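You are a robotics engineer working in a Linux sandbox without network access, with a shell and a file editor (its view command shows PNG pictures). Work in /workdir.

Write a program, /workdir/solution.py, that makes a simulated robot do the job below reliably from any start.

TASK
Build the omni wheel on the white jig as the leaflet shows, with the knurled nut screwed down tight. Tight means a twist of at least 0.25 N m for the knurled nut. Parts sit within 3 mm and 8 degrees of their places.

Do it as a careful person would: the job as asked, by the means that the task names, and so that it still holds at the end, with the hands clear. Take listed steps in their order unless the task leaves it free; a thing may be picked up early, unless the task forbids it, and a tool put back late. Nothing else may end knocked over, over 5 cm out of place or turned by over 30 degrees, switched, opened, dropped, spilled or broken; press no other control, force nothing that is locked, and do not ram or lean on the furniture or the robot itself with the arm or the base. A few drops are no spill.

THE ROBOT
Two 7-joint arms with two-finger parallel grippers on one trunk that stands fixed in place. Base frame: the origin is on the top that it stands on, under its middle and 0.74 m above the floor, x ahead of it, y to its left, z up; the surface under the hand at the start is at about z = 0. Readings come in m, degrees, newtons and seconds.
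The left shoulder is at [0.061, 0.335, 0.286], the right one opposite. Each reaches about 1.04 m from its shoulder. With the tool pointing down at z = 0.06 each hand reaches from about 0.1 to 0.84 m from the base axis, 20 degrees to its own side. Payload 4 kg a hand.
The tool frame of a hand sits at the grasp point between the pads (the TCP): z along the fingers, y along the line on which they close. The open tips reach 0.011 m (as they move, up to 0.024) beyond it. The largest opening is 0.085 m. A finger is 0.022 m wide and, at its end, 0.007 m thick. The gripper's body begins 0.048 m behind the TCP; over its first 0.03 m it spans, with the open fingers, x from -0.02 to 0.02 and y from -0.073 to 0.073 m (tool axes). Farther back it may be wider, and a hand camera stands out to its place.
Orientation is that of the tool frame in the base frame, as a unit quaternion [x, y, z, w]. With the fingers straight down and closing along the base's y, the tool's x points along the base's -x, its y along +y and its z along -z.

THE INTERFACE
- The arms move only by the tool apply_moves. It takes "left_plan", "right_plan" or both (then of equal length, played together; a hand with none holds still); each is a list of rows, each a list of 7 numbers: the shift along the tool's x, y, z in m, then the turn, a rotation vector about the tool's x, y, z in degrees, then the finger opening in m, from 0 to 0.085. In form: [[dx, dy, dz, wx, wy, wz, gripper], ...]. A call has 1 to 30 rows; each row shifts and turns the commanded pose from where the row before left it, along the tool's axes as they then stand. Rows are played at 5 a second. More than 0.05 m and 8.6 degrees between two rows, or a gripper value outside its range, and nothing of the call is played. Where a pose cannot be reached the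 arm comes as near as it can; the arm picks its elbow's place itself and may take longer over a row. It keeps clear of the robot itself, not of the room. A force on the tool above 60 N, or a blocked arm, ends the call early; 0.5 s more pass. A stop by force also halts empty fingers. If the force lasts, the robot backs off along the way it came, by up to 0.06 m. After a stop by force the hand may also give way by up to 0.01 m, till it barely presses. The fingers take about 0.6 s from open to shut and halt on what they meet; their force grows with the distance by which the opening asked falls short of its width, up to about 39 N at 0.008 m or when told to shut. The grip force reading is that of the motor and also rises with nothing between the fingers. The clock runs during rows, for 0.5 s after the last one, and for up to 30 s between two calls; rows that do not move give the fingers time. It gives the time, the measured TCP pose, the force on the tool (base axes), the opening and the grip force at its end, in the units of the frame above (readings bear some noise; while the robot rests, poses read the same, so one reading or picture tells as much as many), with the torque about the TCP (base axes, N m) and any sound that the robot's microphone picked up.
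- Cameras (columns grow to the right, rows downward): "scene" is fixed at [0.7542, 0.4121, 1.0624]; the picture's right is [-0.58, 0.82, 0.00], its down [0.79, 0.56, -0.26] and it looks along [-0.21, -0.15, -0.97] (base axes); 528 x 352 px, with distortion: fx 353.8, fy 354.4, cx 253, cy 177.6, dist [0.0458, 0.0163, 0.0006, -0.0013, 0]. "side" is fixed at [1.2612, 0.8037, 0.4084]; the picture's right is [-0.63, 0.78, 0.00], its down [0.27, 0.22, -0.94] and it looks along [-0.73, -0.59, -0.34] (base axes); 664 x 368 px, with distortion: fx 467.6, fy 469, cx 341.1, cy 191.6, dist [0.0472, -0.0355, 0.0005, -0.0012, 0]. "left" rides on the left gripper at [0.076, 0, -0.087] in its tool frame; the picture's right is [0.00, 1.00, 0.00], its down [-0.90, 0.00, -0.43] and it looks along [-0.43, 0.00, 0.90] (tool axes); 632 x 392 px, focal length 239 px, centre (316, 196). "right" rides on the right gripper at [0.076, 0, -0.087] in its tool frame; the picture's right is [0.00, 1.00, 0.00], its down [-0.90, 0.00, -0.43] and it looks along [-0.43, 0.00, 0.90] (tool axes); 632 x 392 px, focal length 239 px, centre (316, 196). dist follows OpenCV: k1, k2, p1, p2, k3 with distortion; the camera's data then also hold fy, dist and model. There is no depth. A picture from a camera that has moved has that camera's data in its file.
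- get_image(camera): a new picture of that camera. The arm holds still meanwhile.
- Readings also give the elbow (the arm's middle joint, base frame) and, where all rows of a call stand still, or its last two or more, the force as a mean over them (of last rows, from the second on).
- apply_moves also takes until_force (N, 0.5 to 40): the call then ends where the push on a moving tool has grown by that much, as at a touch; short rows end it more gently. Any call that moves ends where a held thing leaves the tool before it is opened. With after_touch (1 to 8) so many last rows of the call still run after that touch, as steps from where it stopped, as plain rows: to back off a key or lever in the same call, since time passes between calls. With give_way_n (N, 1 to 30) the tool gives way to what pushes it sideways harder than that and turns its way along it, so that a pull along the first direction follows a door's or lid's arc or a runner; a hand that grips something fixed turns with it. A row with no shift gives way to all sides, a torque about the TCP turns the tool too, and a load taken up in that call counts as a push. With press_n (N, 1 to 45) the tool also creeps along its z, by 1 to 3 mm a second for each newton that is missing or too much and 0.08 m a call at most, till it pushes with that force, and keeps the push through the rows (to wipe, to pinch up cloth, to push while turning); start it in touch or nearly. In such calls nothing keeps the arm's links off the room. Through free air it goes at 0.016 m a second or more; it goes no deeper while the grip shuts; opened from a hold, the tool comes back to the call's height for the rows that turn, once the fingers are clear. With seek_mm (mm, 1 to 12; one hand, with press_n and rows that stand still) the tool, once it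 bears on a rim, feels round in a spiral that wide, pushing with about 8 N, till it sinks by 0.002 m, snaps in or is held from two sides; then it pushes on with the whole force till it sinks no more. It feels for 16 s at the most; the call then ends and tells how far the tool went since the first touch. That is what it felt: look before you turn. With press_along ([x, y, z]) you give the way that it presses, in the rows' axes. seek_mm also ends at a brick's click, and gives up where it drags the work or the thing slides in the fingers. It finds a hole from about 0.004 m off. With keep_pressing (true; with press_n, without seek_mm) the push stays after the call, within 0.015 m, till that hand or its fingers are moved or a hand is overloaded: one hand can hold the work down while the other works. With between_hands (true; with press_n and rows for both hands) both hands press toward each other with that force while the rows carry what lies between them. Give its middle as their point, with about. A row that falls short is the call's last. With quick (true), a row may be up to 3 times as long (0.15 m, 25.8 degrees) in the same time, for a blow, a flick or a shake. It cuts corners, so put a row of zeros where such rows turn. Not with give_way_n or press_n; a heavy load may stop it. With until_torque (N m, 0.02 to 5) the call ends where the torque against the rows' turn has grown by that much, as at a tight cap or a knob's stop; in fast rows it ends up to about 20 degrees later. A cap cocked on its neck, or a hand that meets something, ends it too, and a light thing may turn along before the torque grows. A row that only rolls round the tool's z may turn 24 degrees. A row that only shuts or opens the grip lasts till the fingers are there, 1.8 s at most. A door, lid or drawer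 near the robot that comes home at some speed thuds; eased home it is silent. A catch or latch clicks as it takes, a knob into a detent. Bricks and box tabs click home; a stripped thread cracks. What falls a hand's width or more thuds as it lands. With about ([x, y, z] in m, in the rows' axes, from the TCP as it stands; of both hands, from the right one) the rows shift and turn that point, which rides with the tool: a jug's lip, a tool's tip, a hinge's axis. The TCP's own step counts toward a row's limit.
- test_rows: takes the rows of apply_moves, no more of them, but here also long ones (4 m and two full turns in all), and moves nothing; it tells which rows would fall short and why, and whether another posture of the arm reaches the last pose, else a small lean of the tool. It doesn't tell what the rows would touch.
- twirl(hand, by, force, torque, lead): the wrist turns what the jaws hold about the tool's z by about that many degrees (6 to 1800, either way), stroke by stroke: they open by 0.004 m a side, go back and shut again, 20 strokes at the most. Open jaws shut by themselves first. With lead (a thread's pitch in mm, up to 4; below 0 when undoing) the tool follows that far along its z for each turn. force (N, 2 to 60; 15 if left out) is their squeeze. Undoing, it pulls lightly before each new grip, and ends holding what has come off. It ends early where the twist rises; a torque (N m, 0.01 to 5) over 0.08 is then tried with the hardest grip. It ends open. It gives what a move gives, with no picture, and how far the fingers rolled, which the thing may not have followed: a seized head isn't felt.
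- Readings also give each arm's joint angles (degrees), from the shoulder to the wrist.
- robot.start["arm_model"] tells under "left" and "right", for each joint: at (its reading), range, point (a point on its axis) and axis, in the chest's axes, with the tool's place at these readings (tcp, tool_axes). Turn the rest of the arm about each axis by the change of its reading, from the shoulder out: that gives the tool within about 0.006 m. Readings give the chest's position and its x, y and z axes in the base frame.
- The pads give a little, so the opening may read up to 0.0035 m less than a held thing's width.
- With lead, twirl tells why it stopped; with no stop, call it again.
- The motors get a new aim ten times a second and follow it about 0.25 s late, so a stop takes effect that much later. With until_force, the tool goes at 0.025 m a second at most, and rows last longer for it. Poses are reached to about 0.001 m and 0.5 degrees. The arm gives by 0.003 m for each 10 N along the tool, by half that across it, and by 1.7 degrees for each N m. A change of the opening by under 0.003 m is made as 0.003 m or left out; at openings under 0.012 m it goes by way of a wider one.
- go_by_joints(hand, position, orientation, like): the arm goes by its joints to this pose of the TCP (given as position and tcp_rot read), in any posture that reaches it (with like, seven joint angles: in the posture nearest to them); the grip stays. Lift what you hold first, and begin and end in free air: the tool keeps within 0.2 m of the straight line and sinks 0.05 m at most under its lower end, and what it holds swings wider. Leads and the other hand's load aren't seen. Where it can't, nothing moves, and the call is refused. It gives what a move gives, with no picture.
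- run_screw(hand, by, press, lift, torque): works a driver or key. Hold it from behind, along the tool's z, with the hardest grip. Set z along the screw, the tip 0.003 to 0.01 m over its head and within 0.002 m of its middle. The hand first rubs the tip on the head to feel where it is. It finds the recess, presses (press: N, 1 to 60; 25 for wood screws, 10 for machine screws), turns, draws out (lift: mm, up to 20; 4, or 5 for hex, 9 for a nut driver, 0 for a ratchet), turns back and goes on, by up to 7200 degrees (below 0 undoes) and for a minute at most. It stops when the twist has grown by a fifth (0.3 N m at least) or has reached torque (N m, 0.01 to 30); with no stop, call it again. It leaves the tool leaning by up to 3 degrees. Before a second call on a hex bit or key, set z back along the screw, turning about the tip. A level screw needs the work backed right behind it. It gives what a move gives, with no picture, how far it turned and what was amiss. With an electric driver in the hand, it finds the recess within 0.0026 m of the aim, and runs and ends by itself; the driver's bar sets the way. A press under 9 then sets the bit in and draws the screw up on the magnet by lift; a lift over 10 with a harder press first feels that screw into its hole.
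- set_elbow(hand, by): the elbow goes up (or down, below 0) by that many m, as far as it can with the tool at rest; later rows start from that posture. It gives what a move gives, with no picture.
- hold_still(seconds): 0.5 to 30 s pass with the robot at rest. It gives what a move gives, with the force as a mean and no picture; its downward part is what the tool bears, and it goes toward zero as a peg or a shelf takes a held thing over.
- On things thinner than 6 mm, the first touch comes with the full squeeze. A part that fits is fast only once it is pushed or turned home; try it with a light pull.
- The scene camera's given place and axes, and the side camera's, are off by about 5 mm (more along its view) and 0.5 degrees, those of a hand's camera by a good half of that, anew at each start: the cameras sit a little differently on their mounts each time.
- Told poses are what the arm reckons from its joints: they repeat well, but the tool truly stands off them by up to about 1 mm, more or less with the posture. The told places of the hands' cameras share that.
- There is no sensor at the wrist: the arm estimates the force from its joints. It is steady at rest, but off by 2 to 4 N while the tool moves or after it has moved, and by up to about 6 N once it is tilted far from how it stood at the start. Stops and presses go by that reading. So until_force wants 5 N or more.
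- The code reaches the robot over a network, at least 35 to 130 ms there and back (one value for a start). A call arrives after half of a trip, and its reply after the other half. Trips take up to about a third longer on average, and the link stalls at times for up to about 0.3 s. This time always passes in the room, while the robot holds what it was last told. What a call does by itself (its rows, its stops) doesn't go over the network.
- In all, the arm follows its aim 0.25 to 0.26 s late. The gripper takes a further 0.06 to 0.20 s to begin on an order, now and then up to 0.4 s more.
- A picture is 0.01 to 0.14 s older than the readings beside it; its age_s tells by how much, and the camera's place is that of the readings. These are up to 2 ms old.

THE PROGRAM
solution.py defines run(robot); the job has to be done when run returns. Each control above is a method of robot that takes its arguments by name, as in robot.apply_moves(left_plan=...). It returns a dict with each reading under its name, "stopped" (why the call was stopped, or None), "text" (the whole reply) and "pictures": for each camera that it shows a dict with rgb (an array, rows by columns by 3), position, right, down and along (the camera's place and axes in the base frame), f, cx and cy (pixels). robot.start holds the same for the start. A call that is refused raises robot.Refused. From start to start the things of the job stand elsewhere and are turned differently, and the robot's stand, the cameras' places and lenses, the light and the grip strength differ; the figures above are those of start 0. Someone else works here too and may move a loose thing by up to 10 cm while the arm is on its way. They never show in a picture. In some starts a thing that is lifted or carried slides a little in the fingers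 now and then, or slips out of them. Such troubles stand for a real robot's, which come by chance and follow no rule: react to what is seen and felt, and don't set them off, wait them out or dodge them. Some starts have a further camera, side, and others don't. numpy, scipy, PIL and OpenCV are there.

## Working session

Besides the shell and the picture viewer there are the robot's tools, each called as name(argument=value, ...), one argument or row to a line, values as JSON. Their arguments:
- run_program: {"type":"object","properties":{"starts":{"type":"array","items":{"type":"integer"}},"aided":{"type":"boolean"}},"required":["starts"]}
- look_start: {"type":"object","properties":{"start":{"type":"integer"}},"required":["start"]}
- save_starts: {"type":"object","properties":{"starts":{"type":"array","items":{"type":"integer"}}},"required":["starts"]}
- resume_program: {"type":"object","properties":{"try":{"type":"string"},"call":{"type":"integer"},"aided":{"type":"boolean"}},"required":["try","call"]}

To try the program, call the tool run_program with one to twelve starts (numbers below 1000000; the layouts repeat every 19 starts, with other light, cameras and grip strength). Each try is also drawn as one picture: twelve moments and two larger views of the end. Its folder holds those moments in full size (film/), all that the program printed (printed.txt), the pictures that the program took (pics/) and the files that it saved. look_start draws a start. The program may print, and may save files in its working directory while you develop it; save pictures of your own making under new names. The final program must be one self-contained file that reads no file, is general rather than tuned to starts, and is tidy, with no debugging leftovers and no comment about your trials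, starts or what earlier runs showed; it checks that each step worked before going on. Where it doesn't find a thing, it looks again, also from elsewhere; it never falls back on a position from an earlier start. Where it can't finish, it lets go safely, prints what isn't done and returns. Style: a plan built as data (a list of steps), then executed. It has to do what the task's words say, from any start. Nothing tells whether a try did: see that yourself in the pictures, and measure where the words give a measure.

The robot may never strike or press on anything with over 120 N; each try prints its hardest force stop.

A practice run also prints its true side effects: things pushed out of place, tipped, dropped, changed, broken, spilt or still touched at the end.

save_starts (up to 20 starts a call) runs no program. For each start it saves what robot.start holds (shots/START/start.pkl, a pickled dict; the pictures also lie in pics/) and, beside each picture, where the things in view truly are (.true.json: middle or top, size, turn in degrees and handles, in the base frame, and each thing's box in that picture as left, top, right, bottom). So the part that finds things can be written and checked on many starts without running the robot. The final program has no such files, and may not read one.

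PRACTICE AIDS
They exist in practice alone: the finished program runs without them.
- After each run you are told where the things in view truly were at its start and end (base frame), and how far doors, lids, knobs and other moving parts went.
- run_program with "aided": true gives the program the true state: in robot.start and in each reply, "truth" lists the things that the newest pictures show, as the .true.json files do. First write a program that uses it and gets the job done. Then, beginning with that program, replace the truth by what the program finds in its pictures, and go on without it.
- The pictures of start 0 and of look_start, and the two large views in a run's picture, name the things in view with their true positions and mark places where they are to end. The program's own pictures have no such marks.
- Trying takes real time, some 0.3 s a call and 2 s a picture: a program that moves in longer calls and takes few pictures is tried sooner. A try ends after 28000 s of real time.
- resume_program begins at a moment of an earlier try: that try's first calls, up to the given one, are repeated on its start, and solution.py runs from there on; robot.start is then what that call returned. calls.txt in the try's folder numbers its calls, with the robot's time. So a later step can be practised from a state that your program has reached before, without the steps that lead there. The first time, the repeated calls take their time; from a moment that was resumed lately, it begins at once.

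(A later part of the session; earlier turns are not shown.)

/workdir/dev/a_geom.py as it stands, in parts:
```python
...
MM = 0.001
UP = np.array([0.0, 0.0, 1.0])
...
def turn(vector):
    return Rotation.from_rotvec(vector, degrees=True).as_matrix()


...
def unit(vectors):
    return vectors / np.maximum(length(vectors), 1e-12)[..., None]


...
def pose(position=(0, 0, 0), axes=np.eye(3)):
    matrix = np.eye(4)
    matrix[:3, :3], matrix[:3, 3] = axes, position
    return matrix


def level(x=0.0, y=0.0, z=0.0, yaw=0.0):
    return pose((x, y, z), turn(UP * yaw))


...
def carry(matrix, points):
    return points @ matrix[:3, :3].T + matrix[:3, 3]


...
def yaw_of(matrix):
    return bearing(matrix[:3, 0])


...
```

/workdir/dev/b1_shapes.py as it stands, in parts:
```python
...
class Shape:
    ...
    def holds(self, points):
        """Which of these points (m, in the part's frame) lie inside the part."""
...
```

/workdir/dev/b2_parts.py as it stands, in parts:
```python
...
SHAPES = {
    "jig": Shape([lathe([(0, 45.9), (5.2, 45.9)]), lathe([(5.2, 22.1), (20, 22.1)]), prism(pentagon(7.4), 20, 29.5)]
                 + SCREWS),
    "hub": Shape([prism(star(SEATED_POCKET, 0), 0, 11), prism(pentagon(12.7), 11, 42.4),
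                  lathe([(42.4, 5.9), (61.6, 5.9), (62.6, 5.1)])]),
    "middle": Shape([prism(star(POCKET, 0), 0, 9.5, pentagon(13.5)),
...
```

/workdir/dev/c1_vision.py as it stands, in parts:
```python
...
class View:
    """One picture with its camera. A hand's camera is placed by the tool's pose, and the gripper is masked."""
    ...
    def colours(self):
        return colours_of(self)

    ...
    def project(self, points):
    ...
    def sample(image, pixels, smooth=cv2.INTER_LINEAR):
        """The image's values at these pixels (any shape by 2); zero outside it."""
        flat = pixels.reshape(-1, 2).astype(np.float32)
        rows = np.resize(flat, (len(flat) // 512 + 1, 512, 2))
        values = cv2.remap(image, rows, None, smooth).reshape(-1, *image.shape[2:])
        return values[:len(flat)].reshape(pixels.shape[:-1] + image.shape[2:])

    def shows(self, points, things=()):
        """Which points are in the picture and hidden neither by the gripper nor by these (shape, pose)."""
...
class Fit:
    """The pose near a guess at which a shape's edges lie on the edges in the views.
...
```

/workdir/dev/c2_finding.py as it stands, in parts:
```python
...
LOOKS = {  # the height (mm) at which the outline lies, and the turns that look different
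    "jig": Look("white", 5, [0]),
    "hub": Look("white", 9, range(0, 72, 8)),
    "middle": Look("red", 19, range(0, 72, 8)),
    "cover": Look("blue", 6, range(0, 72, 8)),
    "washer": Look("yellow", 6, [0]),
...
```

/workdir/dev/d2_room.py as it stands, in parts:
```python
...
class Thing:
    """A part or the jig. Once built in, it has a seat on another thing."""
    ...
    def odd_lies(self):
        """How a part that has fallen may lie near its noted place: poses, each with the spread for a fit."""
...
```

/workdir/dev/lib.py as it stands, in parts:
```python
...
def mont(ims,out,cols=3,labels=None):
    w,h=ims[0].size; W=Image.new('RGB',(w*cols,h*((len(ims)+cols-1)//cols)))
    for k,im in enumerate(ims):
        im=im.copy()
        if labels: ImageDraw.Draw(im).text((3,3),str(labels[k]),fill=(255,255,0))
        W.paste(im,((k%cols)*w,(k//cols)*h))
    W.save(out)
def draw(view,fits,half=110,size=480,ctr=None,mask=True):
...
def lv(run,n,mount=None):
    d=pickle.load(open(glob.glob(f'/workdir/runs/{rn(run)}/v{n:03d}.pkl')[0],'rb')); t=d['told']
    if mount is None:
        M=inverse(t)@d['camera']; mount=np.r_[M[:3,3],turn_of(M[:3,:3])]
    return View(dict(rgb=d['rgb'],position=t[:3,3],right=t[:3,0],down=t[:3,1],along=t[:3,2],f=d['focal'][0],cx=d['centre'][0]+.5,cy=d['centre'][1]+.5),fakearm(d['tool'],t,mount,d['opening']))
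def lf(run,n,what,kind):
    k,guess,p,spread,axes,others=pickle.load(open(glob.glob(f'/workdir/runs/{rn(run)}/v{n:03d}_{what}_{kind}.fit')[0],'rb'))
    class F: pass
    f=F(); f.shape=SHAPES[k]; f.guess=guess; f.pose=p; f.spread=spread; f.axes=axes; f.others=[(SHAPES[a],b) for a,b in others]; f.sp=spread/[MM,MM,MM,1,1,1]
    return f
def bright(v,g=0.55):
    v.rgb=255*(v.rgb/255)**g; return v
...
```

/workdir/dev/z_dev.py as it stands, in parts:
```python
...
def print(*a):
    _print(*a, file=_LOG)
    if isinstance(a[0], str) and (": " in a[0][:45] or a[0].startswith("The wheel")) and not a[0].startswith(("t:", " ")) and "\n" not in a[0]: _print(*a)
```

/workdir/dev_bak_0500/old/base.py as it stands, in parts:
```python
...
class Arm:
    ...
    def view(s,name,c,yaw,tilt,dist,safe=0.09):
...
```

```bash
cd /workdir/dev; cat e2_job.py
```

```text
# ---------------------------------------------------------------- the job

LOOKOUTS = [  # rounds of places to look from: x, y and the way of the tool's x, as for the left hand
    [(0.27, 0.2, 90), (0.47, 0.25, 90), (0.66, 0.22, 90)],
    [(0.62, 0.08, 90), (0.35, 0.07, 90)],
    [(0.36, 0.2, 0), (0.64, 0.3, 0), (0.5, 0.15, -90)],
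]
ROUND_ABOUT = [(0, 0.1, 0), (90, 0.1, 0), (-90, 0.1, 0)]
LOOKOUT_HEIGHT, TRIES, ON_SEAT, PITCH = 0.31, 8, 2.5 * MM, 1.75 * MM
TWISTS = [0.45] * 9 + [0.3] * 4  # N m, one for each go at the nut; a weak grip slips short of the higher one


class Job:
    def __init__(self, robot):
        self.robot, self.room, self.to_do = robot, Room(), list(PLAN)
        self.arms, pictures = [Arm(robot, "left"), Arm(robot, "right")], robot.start["pictures"]
        found = sightings([View(pictures["scene"])] + [View(pictures[arm.hand], arm) for arm in self.arms], ["jig"], 0.6)
        if found and found[0].pose[1, 3] < 0:
            self.arms.reverse()
        self.arm, self.held, self.in_hand = self.arms[0], None, None

    # ---- getting to know the table

    def prepare(self, _):
        """Gives the job to the arm on the jig's side, parks the other one and finds all the things."""
        room = self.room
        for self.arm, idle in (self.arms, self.arms[::-1]):
            up, parked = raised(idle.aim, LOOKOUT_HEIGHT), pose((0.376, 0.17 * idle.side, 0.45), idle.aim[:3, :3])
            idle.move(*filter(idle.reaches, [up]), parked)
            self.arm.move(raised(self.arm.aim, LOOKOUT_HEIGHT))
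            for views in self.look_round():
                for sighting in sightings(views, ["jig"], 0.65)[:1]:
                    room.things = [Thing("jig", sighting.pose)]
                    room.survey(views, self.wanted())
                    self.calibrate()
                    for view in views:
                        view.correct(self.arm.mount)
                    if not room.survey(views, self.wanted()):
                        self.search()
                    return
        raise Trouble("the jig isn't found")

    def wanted(self):
        return [step.kind for step in self.to_do if step.kind]

    def look_round(self):
        """Looks over the table from more and more places, and gives all the views after each round."""
        arm, views = self.arm, []
        for places in LOOKOUTS:
            for x, y, yaw in places:
                self.travel(pose((x, y * arm.side, LOOKOUT_HEIGHT), tool_axes(yaw * arm.side)), WIDE)
                views.append(arm.look())
                keep(views[-1])  # dev
            yield views

    def search(self):
        """Looks for the loose parts anew, if need be from every place. Tells whether all were found."""
        return any(self.room.survey(views, self.wanted()) for views in self.look_round())

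    def look_at(self, place, stances):
        """Gives views of a place, from those stances that are free: each a yaw, a height and a shift ahead."""
        arm = self.arm
        ahead = bearing(place - arm.shoulder)
        for yaw, height, beyond in stances:
            tool = pose(place + UP * height + heading(ahead) * beyond, tool_axes(ahead + yaw * arm.side))
            if arm.reaches(tool) and hand_solid(WIDE).gap(tool, self.room.obstacles()) > 0.005:
                self.travel(tool, WIDE)
                yield arm.look()

    def calibrate(self):
        """Finds how the hand's camera sits, from pictures of the jig taken from several sides."""
        arm, jig = self.arm, self.room.jig
        views = list(self.look_at(jig.place, [(90, 0.1, 0), (90, 0.1, -0.14), (90, 0.1, 0.14),
                                              (0, 0.12, 0.02), (0, 0.12, -0.09), (-90, 0.1, 0)]))
        jig.pose = max((Fit(views[:1], jig.shape, jig.pose @ level(yaw=yaw), (4, 4, 4, 0, 0, 4))
                        for yaw in range(0, 72, 12)), key=lambda fit: fit.quality).pose
        for spread in (4, 1):
            fits = [Fit([view], jig.shape, jig.pose, (spread, spread, spread, 0.3, 0.3, 1.5),
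                        others=self.room.around(jig)) for view in views]
            for fit in fits * (spread == 1): note("calibrate", "jig", fit, fit.views[0])  # dev
            fits = [fit for fit in fits if fit.quality > GOOD_FIT]
            if len(fits) < 3:
                raise Trouble("the jig isn't seen well")
            arm.mount, jig.pose = camera_mount(fits)
        print("mount", (arm.mount * [1000, 1000, 1000, 1, 1, 1]).round(2), (jig.place * 1000).round(2), yaw_of(jig.pose))  # dev

    # ---- moving and measuring

    def travel(self, goal, opening=None):
        arm = self.arm
        solid = hand_solid(max(arm.width, opening or 0), (self.held.shape, self.in_hand) if self.held else None)
        arm.opening = opening or arm.opening
        arm.move(*self.room.route(arm, goal, solid, self.held))

    def measure(self, view, thing, spread, odd_lies=()):
        """Fits a thing near its known pose, else in odd lies, and notes the new pose if the picture bears it out."""
        if self.held:
            self.held.pose = view.tool @ self.in_hand
        others = self.room.around(thing)
        fits = (Fit([view], thing.shape, guess, spread, turn(UP * yaw_of(guess)), others)
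                for guess, spread in [(thing.pose, spread), *odd_lies])
        fit = next(fits)
        if fit.quality < SURE_FIT:
            fit = likeliest(fit, *fits)
        note("measure", thing.kind, fit, view)  # dev
        if fit.guess is not thing.pose: print("      ODD tilt", round(angle_between(fit.pose[:3, 2], UP)))  # dev
        if fit.quality < GOOD_FIT or not has_its_colour(view, thing.kind, fit.pose, others):
            print("      rejected")  # dev
            return False
        self.room.update(thing, fit.pose)
        return True

    def measure_held(self, view):
        """Finds how the part lies in the hand. It may have slid there, so a wide search competes with a close one."""
        thing = self.held
        spread = (1, 0.3, 0.6, 0, 0.7, 0.5) if thing.kind == "roller" else (1.5, 1, 1.5, 1, 2, 1.5)
        close, wide = (Fit([view], thing.shape, view.tool @ self.in_hand, spread, view.tool[:3, :3])
                       for spread in (spread, (4, 0.3, 4, 0, 7, 0.5)))
        note("held", thing.kind, close, view); note("wide", thing.kind, wide, view)  # dev
        fit = likeliest(close, wide)
        if fit is wide: print("      SLID")  # dev
        if fit.quality > GOOD_FIT:
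            self.in_hand = inverse(view.tool) @ fit.pose
        return fit.quality > GOOD_FIT

    # ---- taking and putting down

    def best_grasp(self, thing):
        """The handiest grasp that the arm reaches and that is clear of other things, if there is one."""
        def drawbacks(grasp):
            return room.bumps_at(grasp.tool), not grasp.builds, tilt_of(grasp.tool) + arm.swing(grasp.tool) / 100

        arm, room = self.arm, self.room
        options = [grasp._replace(tool=thing.pose @ grasp.tool) for grasp in GRASPS[thing.kind]]
        options = [grasp for grasp in options if tilt_of(grasp.tool) < MOST_TILT + 1 and arm.can_stand(grasp.tool)
                   and arm.reaches(backed(grasp.tool, 0.06)) and arm.reaches(shifted(grasp.tool, UP * 0.09))]
        obstacles = room.obstacles(thing, tray=thing.kind != "roller")
        return next((grasp for grasp in sorted(options, key=drawbacks)
                     if hand_solid(grasp.opening).gap(grasp.tool, obstacles) > 0.001), None)

    def choose(self, kind):
        """The loose part of this kind that lies nearest to the jig and can be taken."""
        for thing in sorted(self.room.loose(kind), key=lambda thing: length(thing.place - self.room.jig.place)):
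            if self.best_grasp(thing):
                return thing
        raise Trouble(f"no {kind} is found that can be taken")

    def approach(self, thing):
        """Goes over a part and looks at it from close by. Returns the grasp for it."""
        arm, grasp = self.arm, self.best_grasp(thing)
        spread = (0.7, 0.7, 1.5, 0, 0, 0) if thing.base else (3, 3, 0.3, 0, 0, 4 * (thing.kind not in DISCS))
        for _ in range(4):
            if grasp is None:
                raise Trouble(f"the {thing.kind} can't be reached")
            self.travel(backed(grasp.tool, 0.06), grasp.opening)
            if not self.measure(arm.look(), thing, spread, () if thing.base else thing.odd_lies()):
                raise Trouble(f"the {thing.kind} isn't where it was")
            before, grasp = grasp, self.best_grasp(thing)
            if grasp and grasp.width == before.width and alike(grasp.tool, before.tool, 0.008, 20):
                return grasp
        raise Trouble(f"the {thing.kind} doesn't stay put")

    def reach_for(self, thing):
        """Brings the open fingers down on both sides of a part. Returns the grasp."""
        arm, grasp = self.arm, self.approach(thing)
        arm.move(backed(grasp.tool, 0.025))
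        for height in (0.008, 0.0):
            arm.move(backed(grasp.tool, height), pace=0.01, touching=True)
            say("down", height, arm, backed(grasp.tool, height))  # dev
            if carry(inverse(grasp.tool), arm.tool[:3, 3])[2] < -height - 0.0025:
                self.room.bumps.append(grasp.tool)
                raise Trouble(f"the fingers met something beside the {thing.kind}")
        return grasp

    def take(self, thing):
        """Grips a part and lifts it. Tells whether it can be built in as it is held."""
        arm, grasp = self.arm, self.reach_for(thing)
        in_hand = inverse(arm.tool) @ thing.pose
        arm.grip(0.0)
        say("gripped", thing.kind, arm, grasp.tool, round(tilt_of(grasp.tool)), grasp.builds)  # dev
        if abs(arm.width - grasp.width) > 0.007:
            arm.grip(grasp.opening)
            self.room.bumps.append(grasp.tool)
            raise Trouble(f"the fingers didn't close on the {thing.kind}")
        if thing.kind == "roller" and grasp.builds:  # the fingers have centred it and turned it straight
            in_hand = pose(in_hand[:3, 3] * [1, 0, 1], turn([180, 0, 0]) @ turn(UP * 90))
        self.held, self.in_hand, arm.holding = thing, in_hand, arm.width
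        arm.move(shifted(grasp.tool, UP * 0.015), pace=0.008, touching=True)
        arm.move(shifted(grasp.tool, UP * 0.04), pace=0.015)
        return grasp.builds

    def lower(self, seat, tool, stages, wiggle=(0, 0, 0)):
        """Lowers the held part stage by stage, and wiggles it where it is held up. Tells whether it got down."""
        arm = self.arm
        arm.move(shifted(tool, UP * stages[0] * MM), pace=0.02)
        for stage in stages[1:]:
            goal = shifted(tool, UP * stage * MM)
            arm.move(goal, pace=0.004, touching=True)
            say("lower", stage, arm, goal)  # dev
            for x, y, yaw in np.diag(wiggle)[[2, 1, 0]]:
                if (x or y or yaw) and arm.tool[2, 3] > goal[2, 3] + 1.5 * MM:
                    offsets = [level(x * sign * MM, y * sign * MM, 0, yaw * sign) for sign in (1, -1, 0)]
                    arm.move(*(seat @ offset @ inverse(seat) @ goal for offset in offsets), pace=0.0012, touching=True)
                    say("WIGGLE", (x, y, yaw), arm, goal)  # dev
            if arm.tool[2, 3] > goal[2, 3] + 1.8 * MM:
                return False
            if arm.tool[2, 3] < goal[2, 3] + 0.9 * MM:
                arm.settle(0.4)
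        return True

    def let_go(self):
        arm, thing = self.arm, self.held
        thing.pose, self.held = arm.tool @ self.in_hand, None
        arm.grip(arm.width + WAYS[thing.kind].release * MM)
        say("let go", thing.kind, arm, arm.aim)  # dev
        self.back_off()

    def back_off(self):
        self.arm.move(backed(self.arm.aim, 0.02), pace=0.007, touching=True)
        self.arm.move(backed(self.arm.aim, 0.04), pace=0.02)

    def places_aside(self):
        """Poses on free pieces of table where the upright hand reaches the held part; last, where it came from."""
        arm, thing = self.arm, self.held
        obstacles, solid = self.room.obstacles(thing), hand_solid(arm.width + 0.01)
        lying, rest = arm.tool @ self.in_hand, -thing.shape.extent[0, 2]
        spots = list(self.room.free_spots(thing, lying[:3, 3]))
        for turned, spot in itertools.product((0, 60, -60, 120, -120, 180), spots):
            swing = bearing(spot - arm.shoulder) - bearing(lying[:3, 3] - arm.shoulder)
            seat = level(*spot[:2], rest, yaw_of(lying) + swing + turned)
            tool = seat @ inverse(self.in_hand)
            if (all(arm.reaches(pose(spot + UP * z, tool_axes(0)), 0.02) for z in (0, 0.12))
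                    and arm.can_stand(tool) and solid.gap(shifted(tool, UP * 0.03), obstacles) > 0.005):
                yield seat
        yield thing.home

    def put_aside(self):
        """Puts the held part down by feel on the nearest free place."""
        thing, seat = self.held, next(self.places_aside())
        self.travel(shifted(seat @ inverse(self.in_hand), UP * 0.04))
        stages = (12, 7, 3, 0) if self.measure_held(self.arm.look()) else range(36, -1, -4)
        self.lower(seat, seat @ inverse(self.in_hand), stages)
        self.let_go()
        thing.pose = thing.home = seat

    def make_room(self, step):
        """Moves away the loose parts that lie where the wheel or the fingers will be."""
        for thing in self.room.loose():
            cloud = thing.cloud()
            in_the_way = length((cloud - self.room.jig.place)[:, :2]) < np.where(cloud[:, 2] > 0.015, 0.085, 0.066)
            if thing.kind != step.kind and in_the_way.any() and self.best_grasp(thing):
                self.take(thing)
                self.put_aside()

    # ---- building

    def seat_of(self, step):
        seat = self.room.built(step.base)[0].pose @ step.seat
        return level(*seat[:3, 3], yaw_of(seat))

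    def tool_on(self, step):
        """The pose of the tool that puts the held part on the step's seat with the least turning of the hand."""
        tools = [self.seat_of(step) @ turned @ inverse(self.in_hand) for turned in WAYS[step.kind].turns]
        solid, obstacles = hand_solid(self.arm.width), with_margin(self.room.leaflet, 0.005)
        tools = [tool for tool in tools if self.arm.can_stand(tool) and solid.gap(tool, obstacles) > 0]
        if not tools:
            raise Trouble(f"the {step.kind} can't be brought to its place")
        return min(tools, key=self.arm.swing)

    def bring(self, step):
        """Takes the step's part and lowers it onto its seat."""
        arm, way, (base,) = self.arm, WAYS[step.kind], self.room.built(step.base)
        self.make_room(step)
        thing = self.choose(step.kind)
        if not self.take(thing):
            self.put_aside()
            if not self.take(thing):
                raise Trouble(f"the {step.kind} can't be held as it has to go in")
        for nudge in (0, 0.7, -0.7, 0):
            tool = self.tool_on(step)
            self.travel(shifted(tool, (UP * way.hover - heading(yaw_of(tool)) * way.aside) * MM))
            view = arm.look()
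            if not self.measure_held(view):
                raise Trouble(f"the {step.kind} isn't seen in the hand")
            if not self.measure(view, base, (1, 1, 0.4, 0.1, 0.1, 0.3 if step.base == "jig" else 2)):
                raise Trouble(f"the {base.kind} isn't seen")
            seat = self.seat_of(step)
            tool = shifted(self.tool_on(step), seat[:3, 1] * nudge * MM)
            arm.move(shifted(tool, UP * way.hover * MM))
            if self.lower(seat, tool, way.stages, way.wiggle):
                return
            arm.move(shifted(tool, UP * way.hover * MM), pace=0.01)
        raise Trouble(f"the {step.kind} doesn't go in")

    def lies_on_seat(self, step, thing):
        """Looks, if need be from several sides, whether a part lies on the step's seat, and notes it if so."""
        (base,), thing.pose = self.room.built(step.base), self.seat_of(step)
        spread = (0.5, 0.7, 0.3, 0.3, 0, 0.7) if thing.kind == "roller" else (1, 1, 1, 0.5, 0.5, 2)
        others = self.look_at(thing.place, ROUND_ABOUT)
        for view in itertools.chain([self.arm.look()], others):
            if thing.kind == "roller":
                self.measure(view, base, (1, 1, 0.4, 0.1, 0.1, 2))
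            thing.pose = seat = self.seat_of(step)
            if self.measure(view, thing, spread) and length(thing.place - seat[:3, 3]) < ON_SEAT:
                print("   seat miss", (carry(inverse(seat), thing.place) * 1000).round(2))  # dev
                thing.base, thing.seat = base, step.seat
                return True
        return False

    def confirm(self, step, thing):
        if not self.lies_on_seat(step, thing):
            raise Trouble(f"the {thing.kind} isn't seen in its place")

    def build(self, step):
        self.bring(step)
        thing = self.held
        self.let_go()
        self.confirm(step, thing)

    def start_nut(self, step):
        """Sets the nut on the end of the stud and gives it its first turn."""
        self.bring(step)
        if length(self.in_hand[:2, 3]) > 2.5 * MM or angle_between(self.in_hand[:3, 2], -UP) > 5:
            raise Trouble("the nut has slid off the axis of the hand")
        self.arm.play([np.zeros(6)] * 8, press_n=5)
        nut, self.held = self.held, None
        print("   nut touches at", ((self.arm.tool @ self.in_hand)[:3, 3] - self.seat_of(step)[:3, 3]) * 1000)  # dev
        self.arm.twirl(1, PITCH, TWISTS[0])
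        self.back_off()
        self.confirm(step, nut)

    def tighten(self, step):
        """Turns the nut till it stops the wrist three times running, and checks that it lies on the washer."""
        (nut,), stops = self.room.built("nut"), 0
        for twist in TWISTS:
            nut.pose = level(*nut.place)
            self.reach_for(nut)
            to_go = max(0.0, nut.place[2] - self.seat_of(step)[2, 3])
            turns = min(to_go / PITCH + 1, 2.0)
            stops = stops + 1 if self.arm.twirl(turns, PITCH, twist) else 0
            nut.pose = shifted(nut.pose, -UP * min(to_go, turns * PITCH))
            self.back_off()
            if stops == 3:
                return self.confirm(step, nut)
        raise Trouble("the nut doesn't get tight")

    # ---- running the plan

    def clear_hand(self):
        """Takes the hand up from the work and puts down what it still holds."""
        arm = self.arm
        if self.held and not arm.holding:
            self.room.things.remove(self.held)
            self.held = None
        arm.move(shifted(arm.aim, UP * 0.03) if self.held else backed(arm.aim, 0.03), pace=0.01, touching=True)
        arm.move(raised(arm.aim, 0.14), pace=0.02, touching=True)
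        arm.settle(1.0)
        if self.held:
            self.put_aside()

    def recover(self, step):
        """Gets ready for another try. Tells whether the step's part is in its place after all."""
        snap(self.robot, self.arm)  # dev
        self.clear_hand()
        if step.kind and self.lies_on_seat(step, self.room.thing_at(step.kind, self.seat_of(step))):
            return True
        if step.kind and not self.search():
            self.search_wheel(step)
        return False

    def search_wheel(self, step):
        """Looks whether a missing part lies askew on the wheel, near its seat."""
        if len(self.room.loose(step.kind)) < self.wanted().count(step.kind):
            thing = Thing(step.kind, self.seat_of(step))
            if any(self.measure(view, thing, (3, 3, 3, 3, 3, 5), thing.odd_lies())
                   for view in self.look_at(thing.place, ROUND_ABOUT)):
                self.room.things.append(thing)

    def carry_out(self, step):
        print("STEP", step.name, self.arm.reply["t"])  # dev
        for attempt in range(TRIES):
            try:
                if not (attempt and self.recover(step)):
                    getattr(self, step.action)(step)
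                return True
            except (Trouble, self.robot.Refused) as trouble:
                print(f"{step.name}: {trouble}")
        return False

    def withdraw(self):
        for _ in range(TRIES):
            try:
                self.clear_hand()
                return self.arm.move(raised(self.arm.aim, 0.25), touching=True)
            except (Trouble, self.robot.Refused) as trouble:
                print(f"withdrawing: {trouble}")


def camera_mount(fits):
    """The camera's mounting and the jig's pose that agree best with the edges found in all these fits."""
    def misses(values):
        mount, where = values[:6] * [MM, MM, MM, 1, 1, 1], level(*values[6:9] * MM, values[9])
        rows = [values[:3] / 4, values[3:6] / 0.3, [values[8] / 0.1]]
        for fit in fits:
            (edges,) = fit.edges
            edges.view.correct(mount)
            off = ((edges.view.project(carry(where, edges.local)) - edges.pixels) * edges.across).sum(1)
            rows.append((off - fit.target) * np.sqrt(fit.weight) * 0.5)
        return np.concatenate(rows)

    first = np.r_[np.zeros(6), fits[0].pose[:3, 3] / MM, yaw_of(fits[0].pose)]
    values = least_squares(misses, first, x_scale="jac").x
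    misses(values)
    return values[:6] * [MM, MM, MM, 1, 1, 1], level(*values[6:9] * MM, values[9])


def run(robot):
    job = Job(robot)
    while job.to_do and job.carry_out(job.to_do[0]):
        job.to_do.pop(0)
    job.withdraw()
    if job.to_do:
        print("Not done: " + "; ".join(step.name for step in job.to_do) + ".")
    else:
        print("The wheel is built and its nut is tight.")
```

```bash
cd /workdir/dev; cat t31.py lib.py z_dev.py z_drop.py; time python3 t31.py
```

```text
import sys; sys.path.insert(0,'dev')
from lib import *
import types
# the new grasps equal the old ones
old={}; exec(''.join(open('dev_bak_0500/'+f).read() for f in sorted(os.listdir('dev_bak_0500')) if f[0] in 'abcde' and f.endswith('.py') and '_' in f[:3]),old)
for k in GRASPS:
    t=Thing(k,level(.4,.1,0,17)); O=np.array([g.tool for g in old['grasps'](t)]); N=np.array([t.pose@g.tool for g in GRASPS[k]])
    print(k,len(O),len(N),max(np.abs(N-o).max((1,2)).min() for o in O).round(7),end='; ')
print()
ims=[];L=[]
for run,n,kind in (('021_start300',46,'roller'),('021_start300',86,'roller'),('021_start316',55,'roller'),('021_start316',64,'roller'),('021_start316',137,'roller'),('021_start316',155,'roller'),('021_start307',92,'nut'),('021_start307',119,'nut')):
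    v=lv(run,n); F=lf(run,n,'measure',kind); t=Thing(kind,F.guess); t0=time.time()
    fits=[Fit([v],t.shape,g,s,turn(UP*yaw_of(g)),F.others) for g,s in [(t.pose,F.sp),*t.odd_lies()]]; f=likeliest(*fits)
    print(run,n,desc(f),'axle/axis',f.pose[:3,1 if kind=='roller' else 2].round(2),np.sort([x.quality for x in fits])[::-1][:4].round(2),has_its_colour(v,kind,f.pose,F.others),round(time.time()-t0,1))
    ims.append(draw(bright(v,0.8),f,half=60,size=300))
mont(ims,'t.png',4)
import pickle,glob,sys,time,json
from PIL import Image,ImageDraw
import os
_src=''.join(open('/workdir/dev/'+f).read() for f in sorted(os.listdir('/workdir/dev')) if f[0] in 'abcde' and f.endswith('.py') and ('_' in f[:3]))
exec(compile(_src,'sol','exec'))
np.set_printoptions(suppress=True,linewidth=200)
def pk(f):
    d=pickle.load(open(f,'rb')); return list(d['pictures'].values())[0] if 'pictures' in d else d
import types
def fakearm(tool,told,mount,w): return types.SimpleNamespace(tool=tool,camera=inverse(tool)@told,mount=mount,width=w)
def load(f,mount=np.zeros(6)):
    d=pk(f); return View(d,fakearm(pose(d['tp'],d['tR']),camera_of(d),mount,d['w']))
def mont(ims,out,cols=3,labels=None):
    w,h=ims[0].size; W=Image.new('RGB',(w*cols,h*((len(ims)+cols-1)//cols)))
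    for k,im in enumerate(ims):
        im=im.copy()
        if labels: ImageDraw.Draw(im).text((3,3),str(labels[k]),fill=(255,255,0))
        W.paste(im,((k%cols)*w,(k//cols)*h))
    W.save(out)
def draw(view,fits,half=110,size=480,ctr=None,mask=True):
    fits=fits if isinstance(fits,list) else [fits]
    c=view.project(carry(fits[0].pose,fits[0].shape.middle)) if ctr is None else np.array(ctr,float)
    s=size/2/half; M=np.array([[s,0,size/2-s*c[0]],[0,s,size/2-s*c[1]]])
    im=cv2.warpAffine(view.rgb,M,(size,size),flags=cv2.INTER_CUBIC).clip(0,255).astype(np.uint8)
    if mask:
        m=cv2.warpAffine(view.clear,M,(size,size)); im[(m==0)]=(im[m==0]*0.7+[0,0,50]).astype(np.uint8)
    for f in fits:
        e=Edges(view,f.shape,f.pose,f.axes,f.spread,f.others)
        if not len(e.pixels): continue
        e.search(4); w=(e.strength*np.exp(-0.5*(e.found/0.8)**2)).max(1)
        for p,ww in zip(e.pixels@M[:,:2].T+M[:,2],w):
            cv2.circle(im,tuple(np.round(p*16).astype(int)),14,(0,255,255) if ww>0.35 else (255,0,255),-1,cv2.LINE_AA,4)
    return Image.fromarray(im)
def desc(f):
    T=f.pose; return f"{(T[:3,3]*1000).round(2)} yaw {yaw_of(T):.2f} tilt {T[2,:2].round(3)*57.3} q {f.quality:.2f} n {f.count}"
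def lv(run,n,mount=None):
    d=pickle.load(open(glob.glob(f'/workdir/runs/{rn(run)}/v{n:03d}.pkl')[0],'rb')); t=d['told']
    if mount is None:
        M=inverse(t)@d['camera']; mount=np.r_[M[:3,3],turn_of(M[:3,:3])]
    return View(dict(rgb=d['rgb'],position=t[:3,3],right=t[:3,0],down=t[:3,1],along=t[:3,2],f=d['focal'][0],cx=d['centre'][0]+.5,cy=d['centre'][1]+.5),fakearm(d['tool'],t,mount,d['opening']))
def lf(run,n,what,kind):
    k,guess,p,spread,axes,others=pickle.load(open(glob.glob(f'/workdir/runs/{rn(run)}/v{n:03d}_{what}_{kind}.fit')[0],'rb'))
    class F: pass
    f=F(); f.shape=SHAPES[k]; f.guess=guess; f.pose=p; f.spread=spread; f.axes=axes; f.others=[(SHAPES[a],b) for a,b in others]; f.sp=spread/[MM,MM,MM,1,1,1]
    return f
def bright(v,g=0.55):
    v.rgb=255*(v.rgb/255)**g; return v
def rn(run): return run if isinstance(run,str) else '%03d_*'%run


# ---- dev only
import pickle
np.set_printoptions(suppress=True, linewidth=200, legacy="1.25")
_SEEN = []
def keep(view):
    if not hasattr(view, "n"):
        _SEEN.append(0); view.n = len(_SEEN)
        pickle.dump(dict(rgb=view.rgb.astype(np.uint8), told=view.told, camera=view.camera, focal=view.focal, centre=view.centre, tool=view.tool, opening=view.opening), open(f"v{view.n:03d}.pkl", "wb"))
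    return view.n
def note(what, kind, fit, view):
    n = keep(view)
    pickle.dump((kind, fit.guess, fit.pose, fit.spread, fit.axes, [(next(k for k in SHAPES if SHAPES[k] is s), p) for s, p in fit.others]), open(f"v{n:03d}_{what}_{kind}.fit", "wb"))
    T = fit.pose
    _LOG.write(f"  v{n} {what} {kind} {(T[:3,3]*1000).round(1)} yaw {yaw_of(T):.1f} d {(fit.state*fit.spread*[1000,1000,1000,1,1,1]).round(1)} q {fit.quality:.2f} n {fit.count}\n")
def say(what, arg, arm, goal, *more):
    _LOG.write(f"    {what} {arg} {more or ''} err {((arm.tool[:3,3]-goal[:3,3])*1000).round(1)} F {arm.reply[arm.hand+'_force']} w {arm.width} g {arm.reply[arm.hand+'_grip_force']} t {arm.reply['t']} {np.round(arm.reply[arm.hand+'_joint angles']).astype(int) if what in('gripped','let go') else ''}\n")
def snap(robot, arm):
    keep(arm.look()); robot.get_image(camera="scene"); _LOG.write(f"  snap v{len(_SEEN)}\n")
_LOG = open("log.txt", "w", buffering=1)
_print = print
def print(*a):
    _print(*a, file=_LOG)
    if isinstance(a[0], str) and (": " in a[0][:45] or a[0].startswith("The wheel")) and not a[0].startswith(("t:", " ")) and "\n" not in a[0]: _print(*a)

# ---- dev only: lets parts fall on purpose, to try the recovery
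_take, _travel, _carry_out = Job.take, Job.travel, Job.carry_out
def _drop(self, why):
    arm = self.arm; self._mode = None
    _LOG.write(f"INJECT {why} {self.held.kind} at {(arm.tool @ self.in_hand)[:3,3].round(3)}\n")
    self.robot.apply_moves(**{arm.hand + "_plan": [[0, 0, 0, 0, 0, 0, min(arm.width + 0.012, WIDE)]] * 3})
    arm.play([np.zeros(6)] * 2, arm.aim)
def take(self, thing):
    out = _take(self, thing)
    if self._mode == "lift": _drop(self, "lift")
    return out
def travel(self, goal, opening=None):
    if self.held and self._mode == "carry":
        arm = self.arm
        goals = self.room.route(arm, goal, hand_solid(arm.width, (self.held.shape, self.in_hand)), self.held)
        way = [t for t in arm.way(goals, 0.03) if length((t[:3, 3] - self.room.jig.place)[:2]) > 0.14]
        if way:
            arm.move(*way[:1 + int(self._rng.uniform(0.3, 1) * len(way))]); _drop(self, "carry")
    return _travel(self, goal, opening)
def carry_out(self, step):
    if not hasattr(self, "_rng"): self._rng = np.random.default_rng(int(self.robot.start["pictures"]["scene"]["rgb"].sum()))
    self._mode = self._rng.choice(["lift", "carry", None], p=[0.35, 0.15, 0.5])
    return _carry_out(self, step)
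Job.take, Job.travel, Job.carry_out = take, travel, carry_outTraceback (most recent call last):
  File "/workdir/dev/t31.py", line 5, in <module>
    old={}; exec(''.join(open('dev_bak_0500/'+f).read() for f in sorted(os.listdir('dev_bak_0500')) if f[0] in 'abcde' and f.endswith('.py') and '_' in f[:3]),old)
                                                                        ~~~~~~~~~~^^^^^^^^^^^^^^^^
FileNotFoundError: [Errno 2] No such file or directory: 'dev_bak_0500'

real	0m0.588s
user	0m0.697s
sys	0m0.040s
```

```bash
cd /workdir; time python3 dev/t31.py
```

```text
hub 370 370 0.0; middle 310 310 0.0; cover 250 250 0.0; washer 888 888 0.0; nut 888 888 0.0; roller 74 148 0.0; 
021_start300 46 [331.01 179.06  20.88] yaw 13.14 tilt [-0.1146 25.5558] q 0.61 n 120 axle/axis [-0.2   0.87  0.45] [0.61 0.6  0.48 0.44] True 0.2
021_start300 86 [333.42 179.89  20.58] yaw 14.77 tilt [-0.1146 25.1547] q 0.60 n 120 axle/axis [-0.23  0.87  0.44] [0.6  0.52 0.48 0.45] True 0.2
021_start316 55 [392.17 175.19  19.82] yaw 179.68 tilt [-0.     28.5354] q 0.56 n 139 axle/axis [-0.   -0.87  0.5 ] [0.56 0.54 0.46 0.33] True 0.1
021_start316 64 [391.62 175.4   20.34] yaw 179.04 tilt [-0.0573 28.3635] q 0.53 n 139 axle/axis [-0.02 -0.87  0.49] [0.53 0.51 0.4  0.31] True 0.2
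021_start316 137 [389.08 174.91  18.96] yaw 179.49 tilt [ 0.0573 28.9938] q 0.56 n 139 axle/axis [-0.01 -0.86  0.51] [0.56 0.53 0.48 0.47] True 0.1
021_start316 155 [415.39 217.21  17.86] yaw 74.48 tilt [0. 0.] q 0.40 n 141 axle/axis [-0.96  0.27  0.  ] [0.44 0.42 0.4  0.37] True 0.2
021_start307 92 [  59.52 -156.53   18.64] yaw -131.62 tilt [ 0.  57.3] q 0.50 n 153 axle/axis [-0.75  0.66  0.  ] [0.5  0.5  0.39 0.35] True 0.3
021_start307 119 [  60.5  -155.17   18.64] yaw -131.78 tilt [ 0.  57.3] q 0.48 n 153 axle/axis [-0.75  0.67  0.  ] [0.48 0.45 0.42 0.37] True 0.3
real	0m2.896s
user	0m4.634s
sys	0m0.100s
```

View /workdir/t.png

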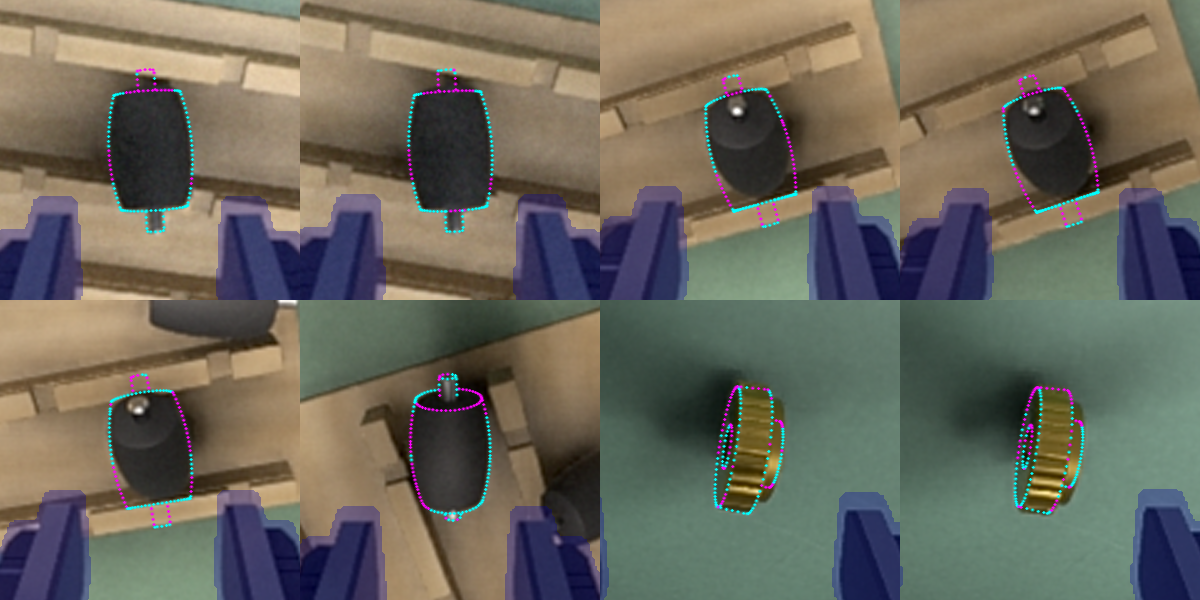

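```bash
cd /workdir; cat > dev/t32.py <<'E'
import sys; sys.path.insert(0,'dev')
from lib import *
def share(view,kind,where,others=()):
    s=SHAPES[kind]; p=s.points-1.0*MM*unit(s.face_a+s.face_b)
    p=p[s.holds(s.points-3*MM*unit(s.face_a+s.face_b))]
    if kind=='roller': p=p[np.abs(p[:,1])<0.0164]
    p=carry(where,p[::3]); return View.sample(view.colours[LOOKS[kind].colour],view.project(p[view.shows(p,others)])).mean()
ims=[]
for run,n,kind in (('021_start300',46,'roller'),('021_start300',86,'roller'),('021_start316',55,'roller'),('021_start316',64,'roller'),('021_start316',137,'roller'),('021_start316',155,'roller'),('021_start307',92,'nut'),('021_start307',119,'nut')):
    v=lv(run,n); F=lf(run,n,'measure',kind); t=Thing(kind,F.guess)
    flat=level(*t.place,yaw_of(t.pose))
    odd=[(flat @ pose(axes=turn([tilt, 0, 0])), (3, 3, 3, 6, 0, 7)) for tilt in range(-45, 46, 15)] if kind=='roller' else [(g,(5,5,0.5,5,5,8)) for g,_ in t.odd_lies()]
    fits=[Fit([v],t.shape,g,s,turn(UP*yaw_of(g)),F.others) for g,s in [(t.pose,F.sp),*odd]]
    sh=[share(v,kind,f.pose,F.others) for f in fits]
    o=np.argsort([-f.quality*s**3 for f,s in zip(fits,sh)])
    print(run,n,[(int(i),round(float(np.degrees(np.arcsin(fits[i].pose[2,1 if kind=='roller' else 2])))),round(fits[i].quality,2),round(float(sh[i]),2)) for i in o[:8]],(fits[o[0]].pose[:3,3]*1000).round(1))
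    ims.append(draw(bright(v,0.8),fits[o[0]],half=60,size=300))
mont(ims,'t.png',4)
E
python3 dev/t32.py
```

```text
021_start300 46 [(6, 27, 0.61, 0.97), (7, 33, 0.63, 0.96), (5, 24, 0.59, 0.97), (4, 6, 0.47, 0.98), (0, 0, 0.44, 0.99), (3, -10, 0.42, 1.0), (2, -19, 0.36, 1.0), (1, -24, 0.33, 1.0)] [331.  179.1  20.9]
021_start300 86 [(6, 26, 0.6, 0.98), (7, 39, 0.58, 0.98), (5, 21, 0.51, 0.98), (4, 9, 0.48, 0.99), (0, 0, 0.45, 0.99), (3, -4, 0.44, 0.99), (2, -17, 0.37, 1.0), (1, -41, 0.28, 1.0)] [333.4 179.8  20.7]
021_start316 55 [(1, -37, 0.54, 0.99), (2, -36, 0.54, 0.99), (6, 30, 0.56, 0.83), (5, 21, 0.4, 0.87), (7, 35, 0.43, 0.83), (3, -13, 0.3, 0.86), (4, 3, 0.32, 0.81), (0, 0, 0.3, 0.82)] [392.5 177.6  21.2]
021_start316 64 [(1, -37, 0.52, 0.99), (2, -36, 0.51, 0.99), (6, 30, 0.53, 0.83), (5, 23, 0.39, 0.85), (7, 31, 0.4, 0.83), (3, -8, 0.27, 0.89), (4, 3, 0.3, 0.8), (0, 0, 0.29, 0.75)] [392.4 177.6  21.1]
021_start316 137 [(2, -33, 0.53, 0.98), (1, -34, 0.53, 0.97), (6, 30, 0.56, 0.84), (7, 31, 0.56, 0.84), (4, 17, 0.45, 0.88), (5, 22, 0.47, 0.87), (3, -4, 0.34, 0.81), (0, 0, 0.29, 0.85)] [389.8 176.4  20.7]
021_start316 155 [(4, -1, 0.43, 0.99), (0, 0, 0.4, 0.99), (3, -12, 0.39, 0.99), (6, 25, 0.39, 0.97), (5, 16, 0.37, 0.97), (2, -19, 0.34, 1.0), (7, 39, 0.36, 0.97), (1, -42, 0.31, 0.91)] [414.4 217.4  15.6]
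021_start307 92 [(13, -2, 0.47, 0.98), (12, -3, 0.43, 0.92), (11, -1, 0.39, 0.88), (14, -13, 0.32, 0.86), (4, 4, 0.42, 0.74), (3, 4, 0.43, 0.73), (15, 0, 0.3, 0.82), (2, 4, 0.32, 0.73)] [  59.9 -157.2   18.9]
021_start307 119 [(13, -3, 0.49, 0.99), (12, -2, 0.46, 0.92), (11, 4, 0.37, 0.86), (3, 9, 0.45, 0.79), (4, 6, 0.52, 0.74), (2, 5, 0.32, 0.86), (5, 12, 0.33, 0.83), (15, -4, 0.3, 0.82)] [  61.  -157.    18.9]
```

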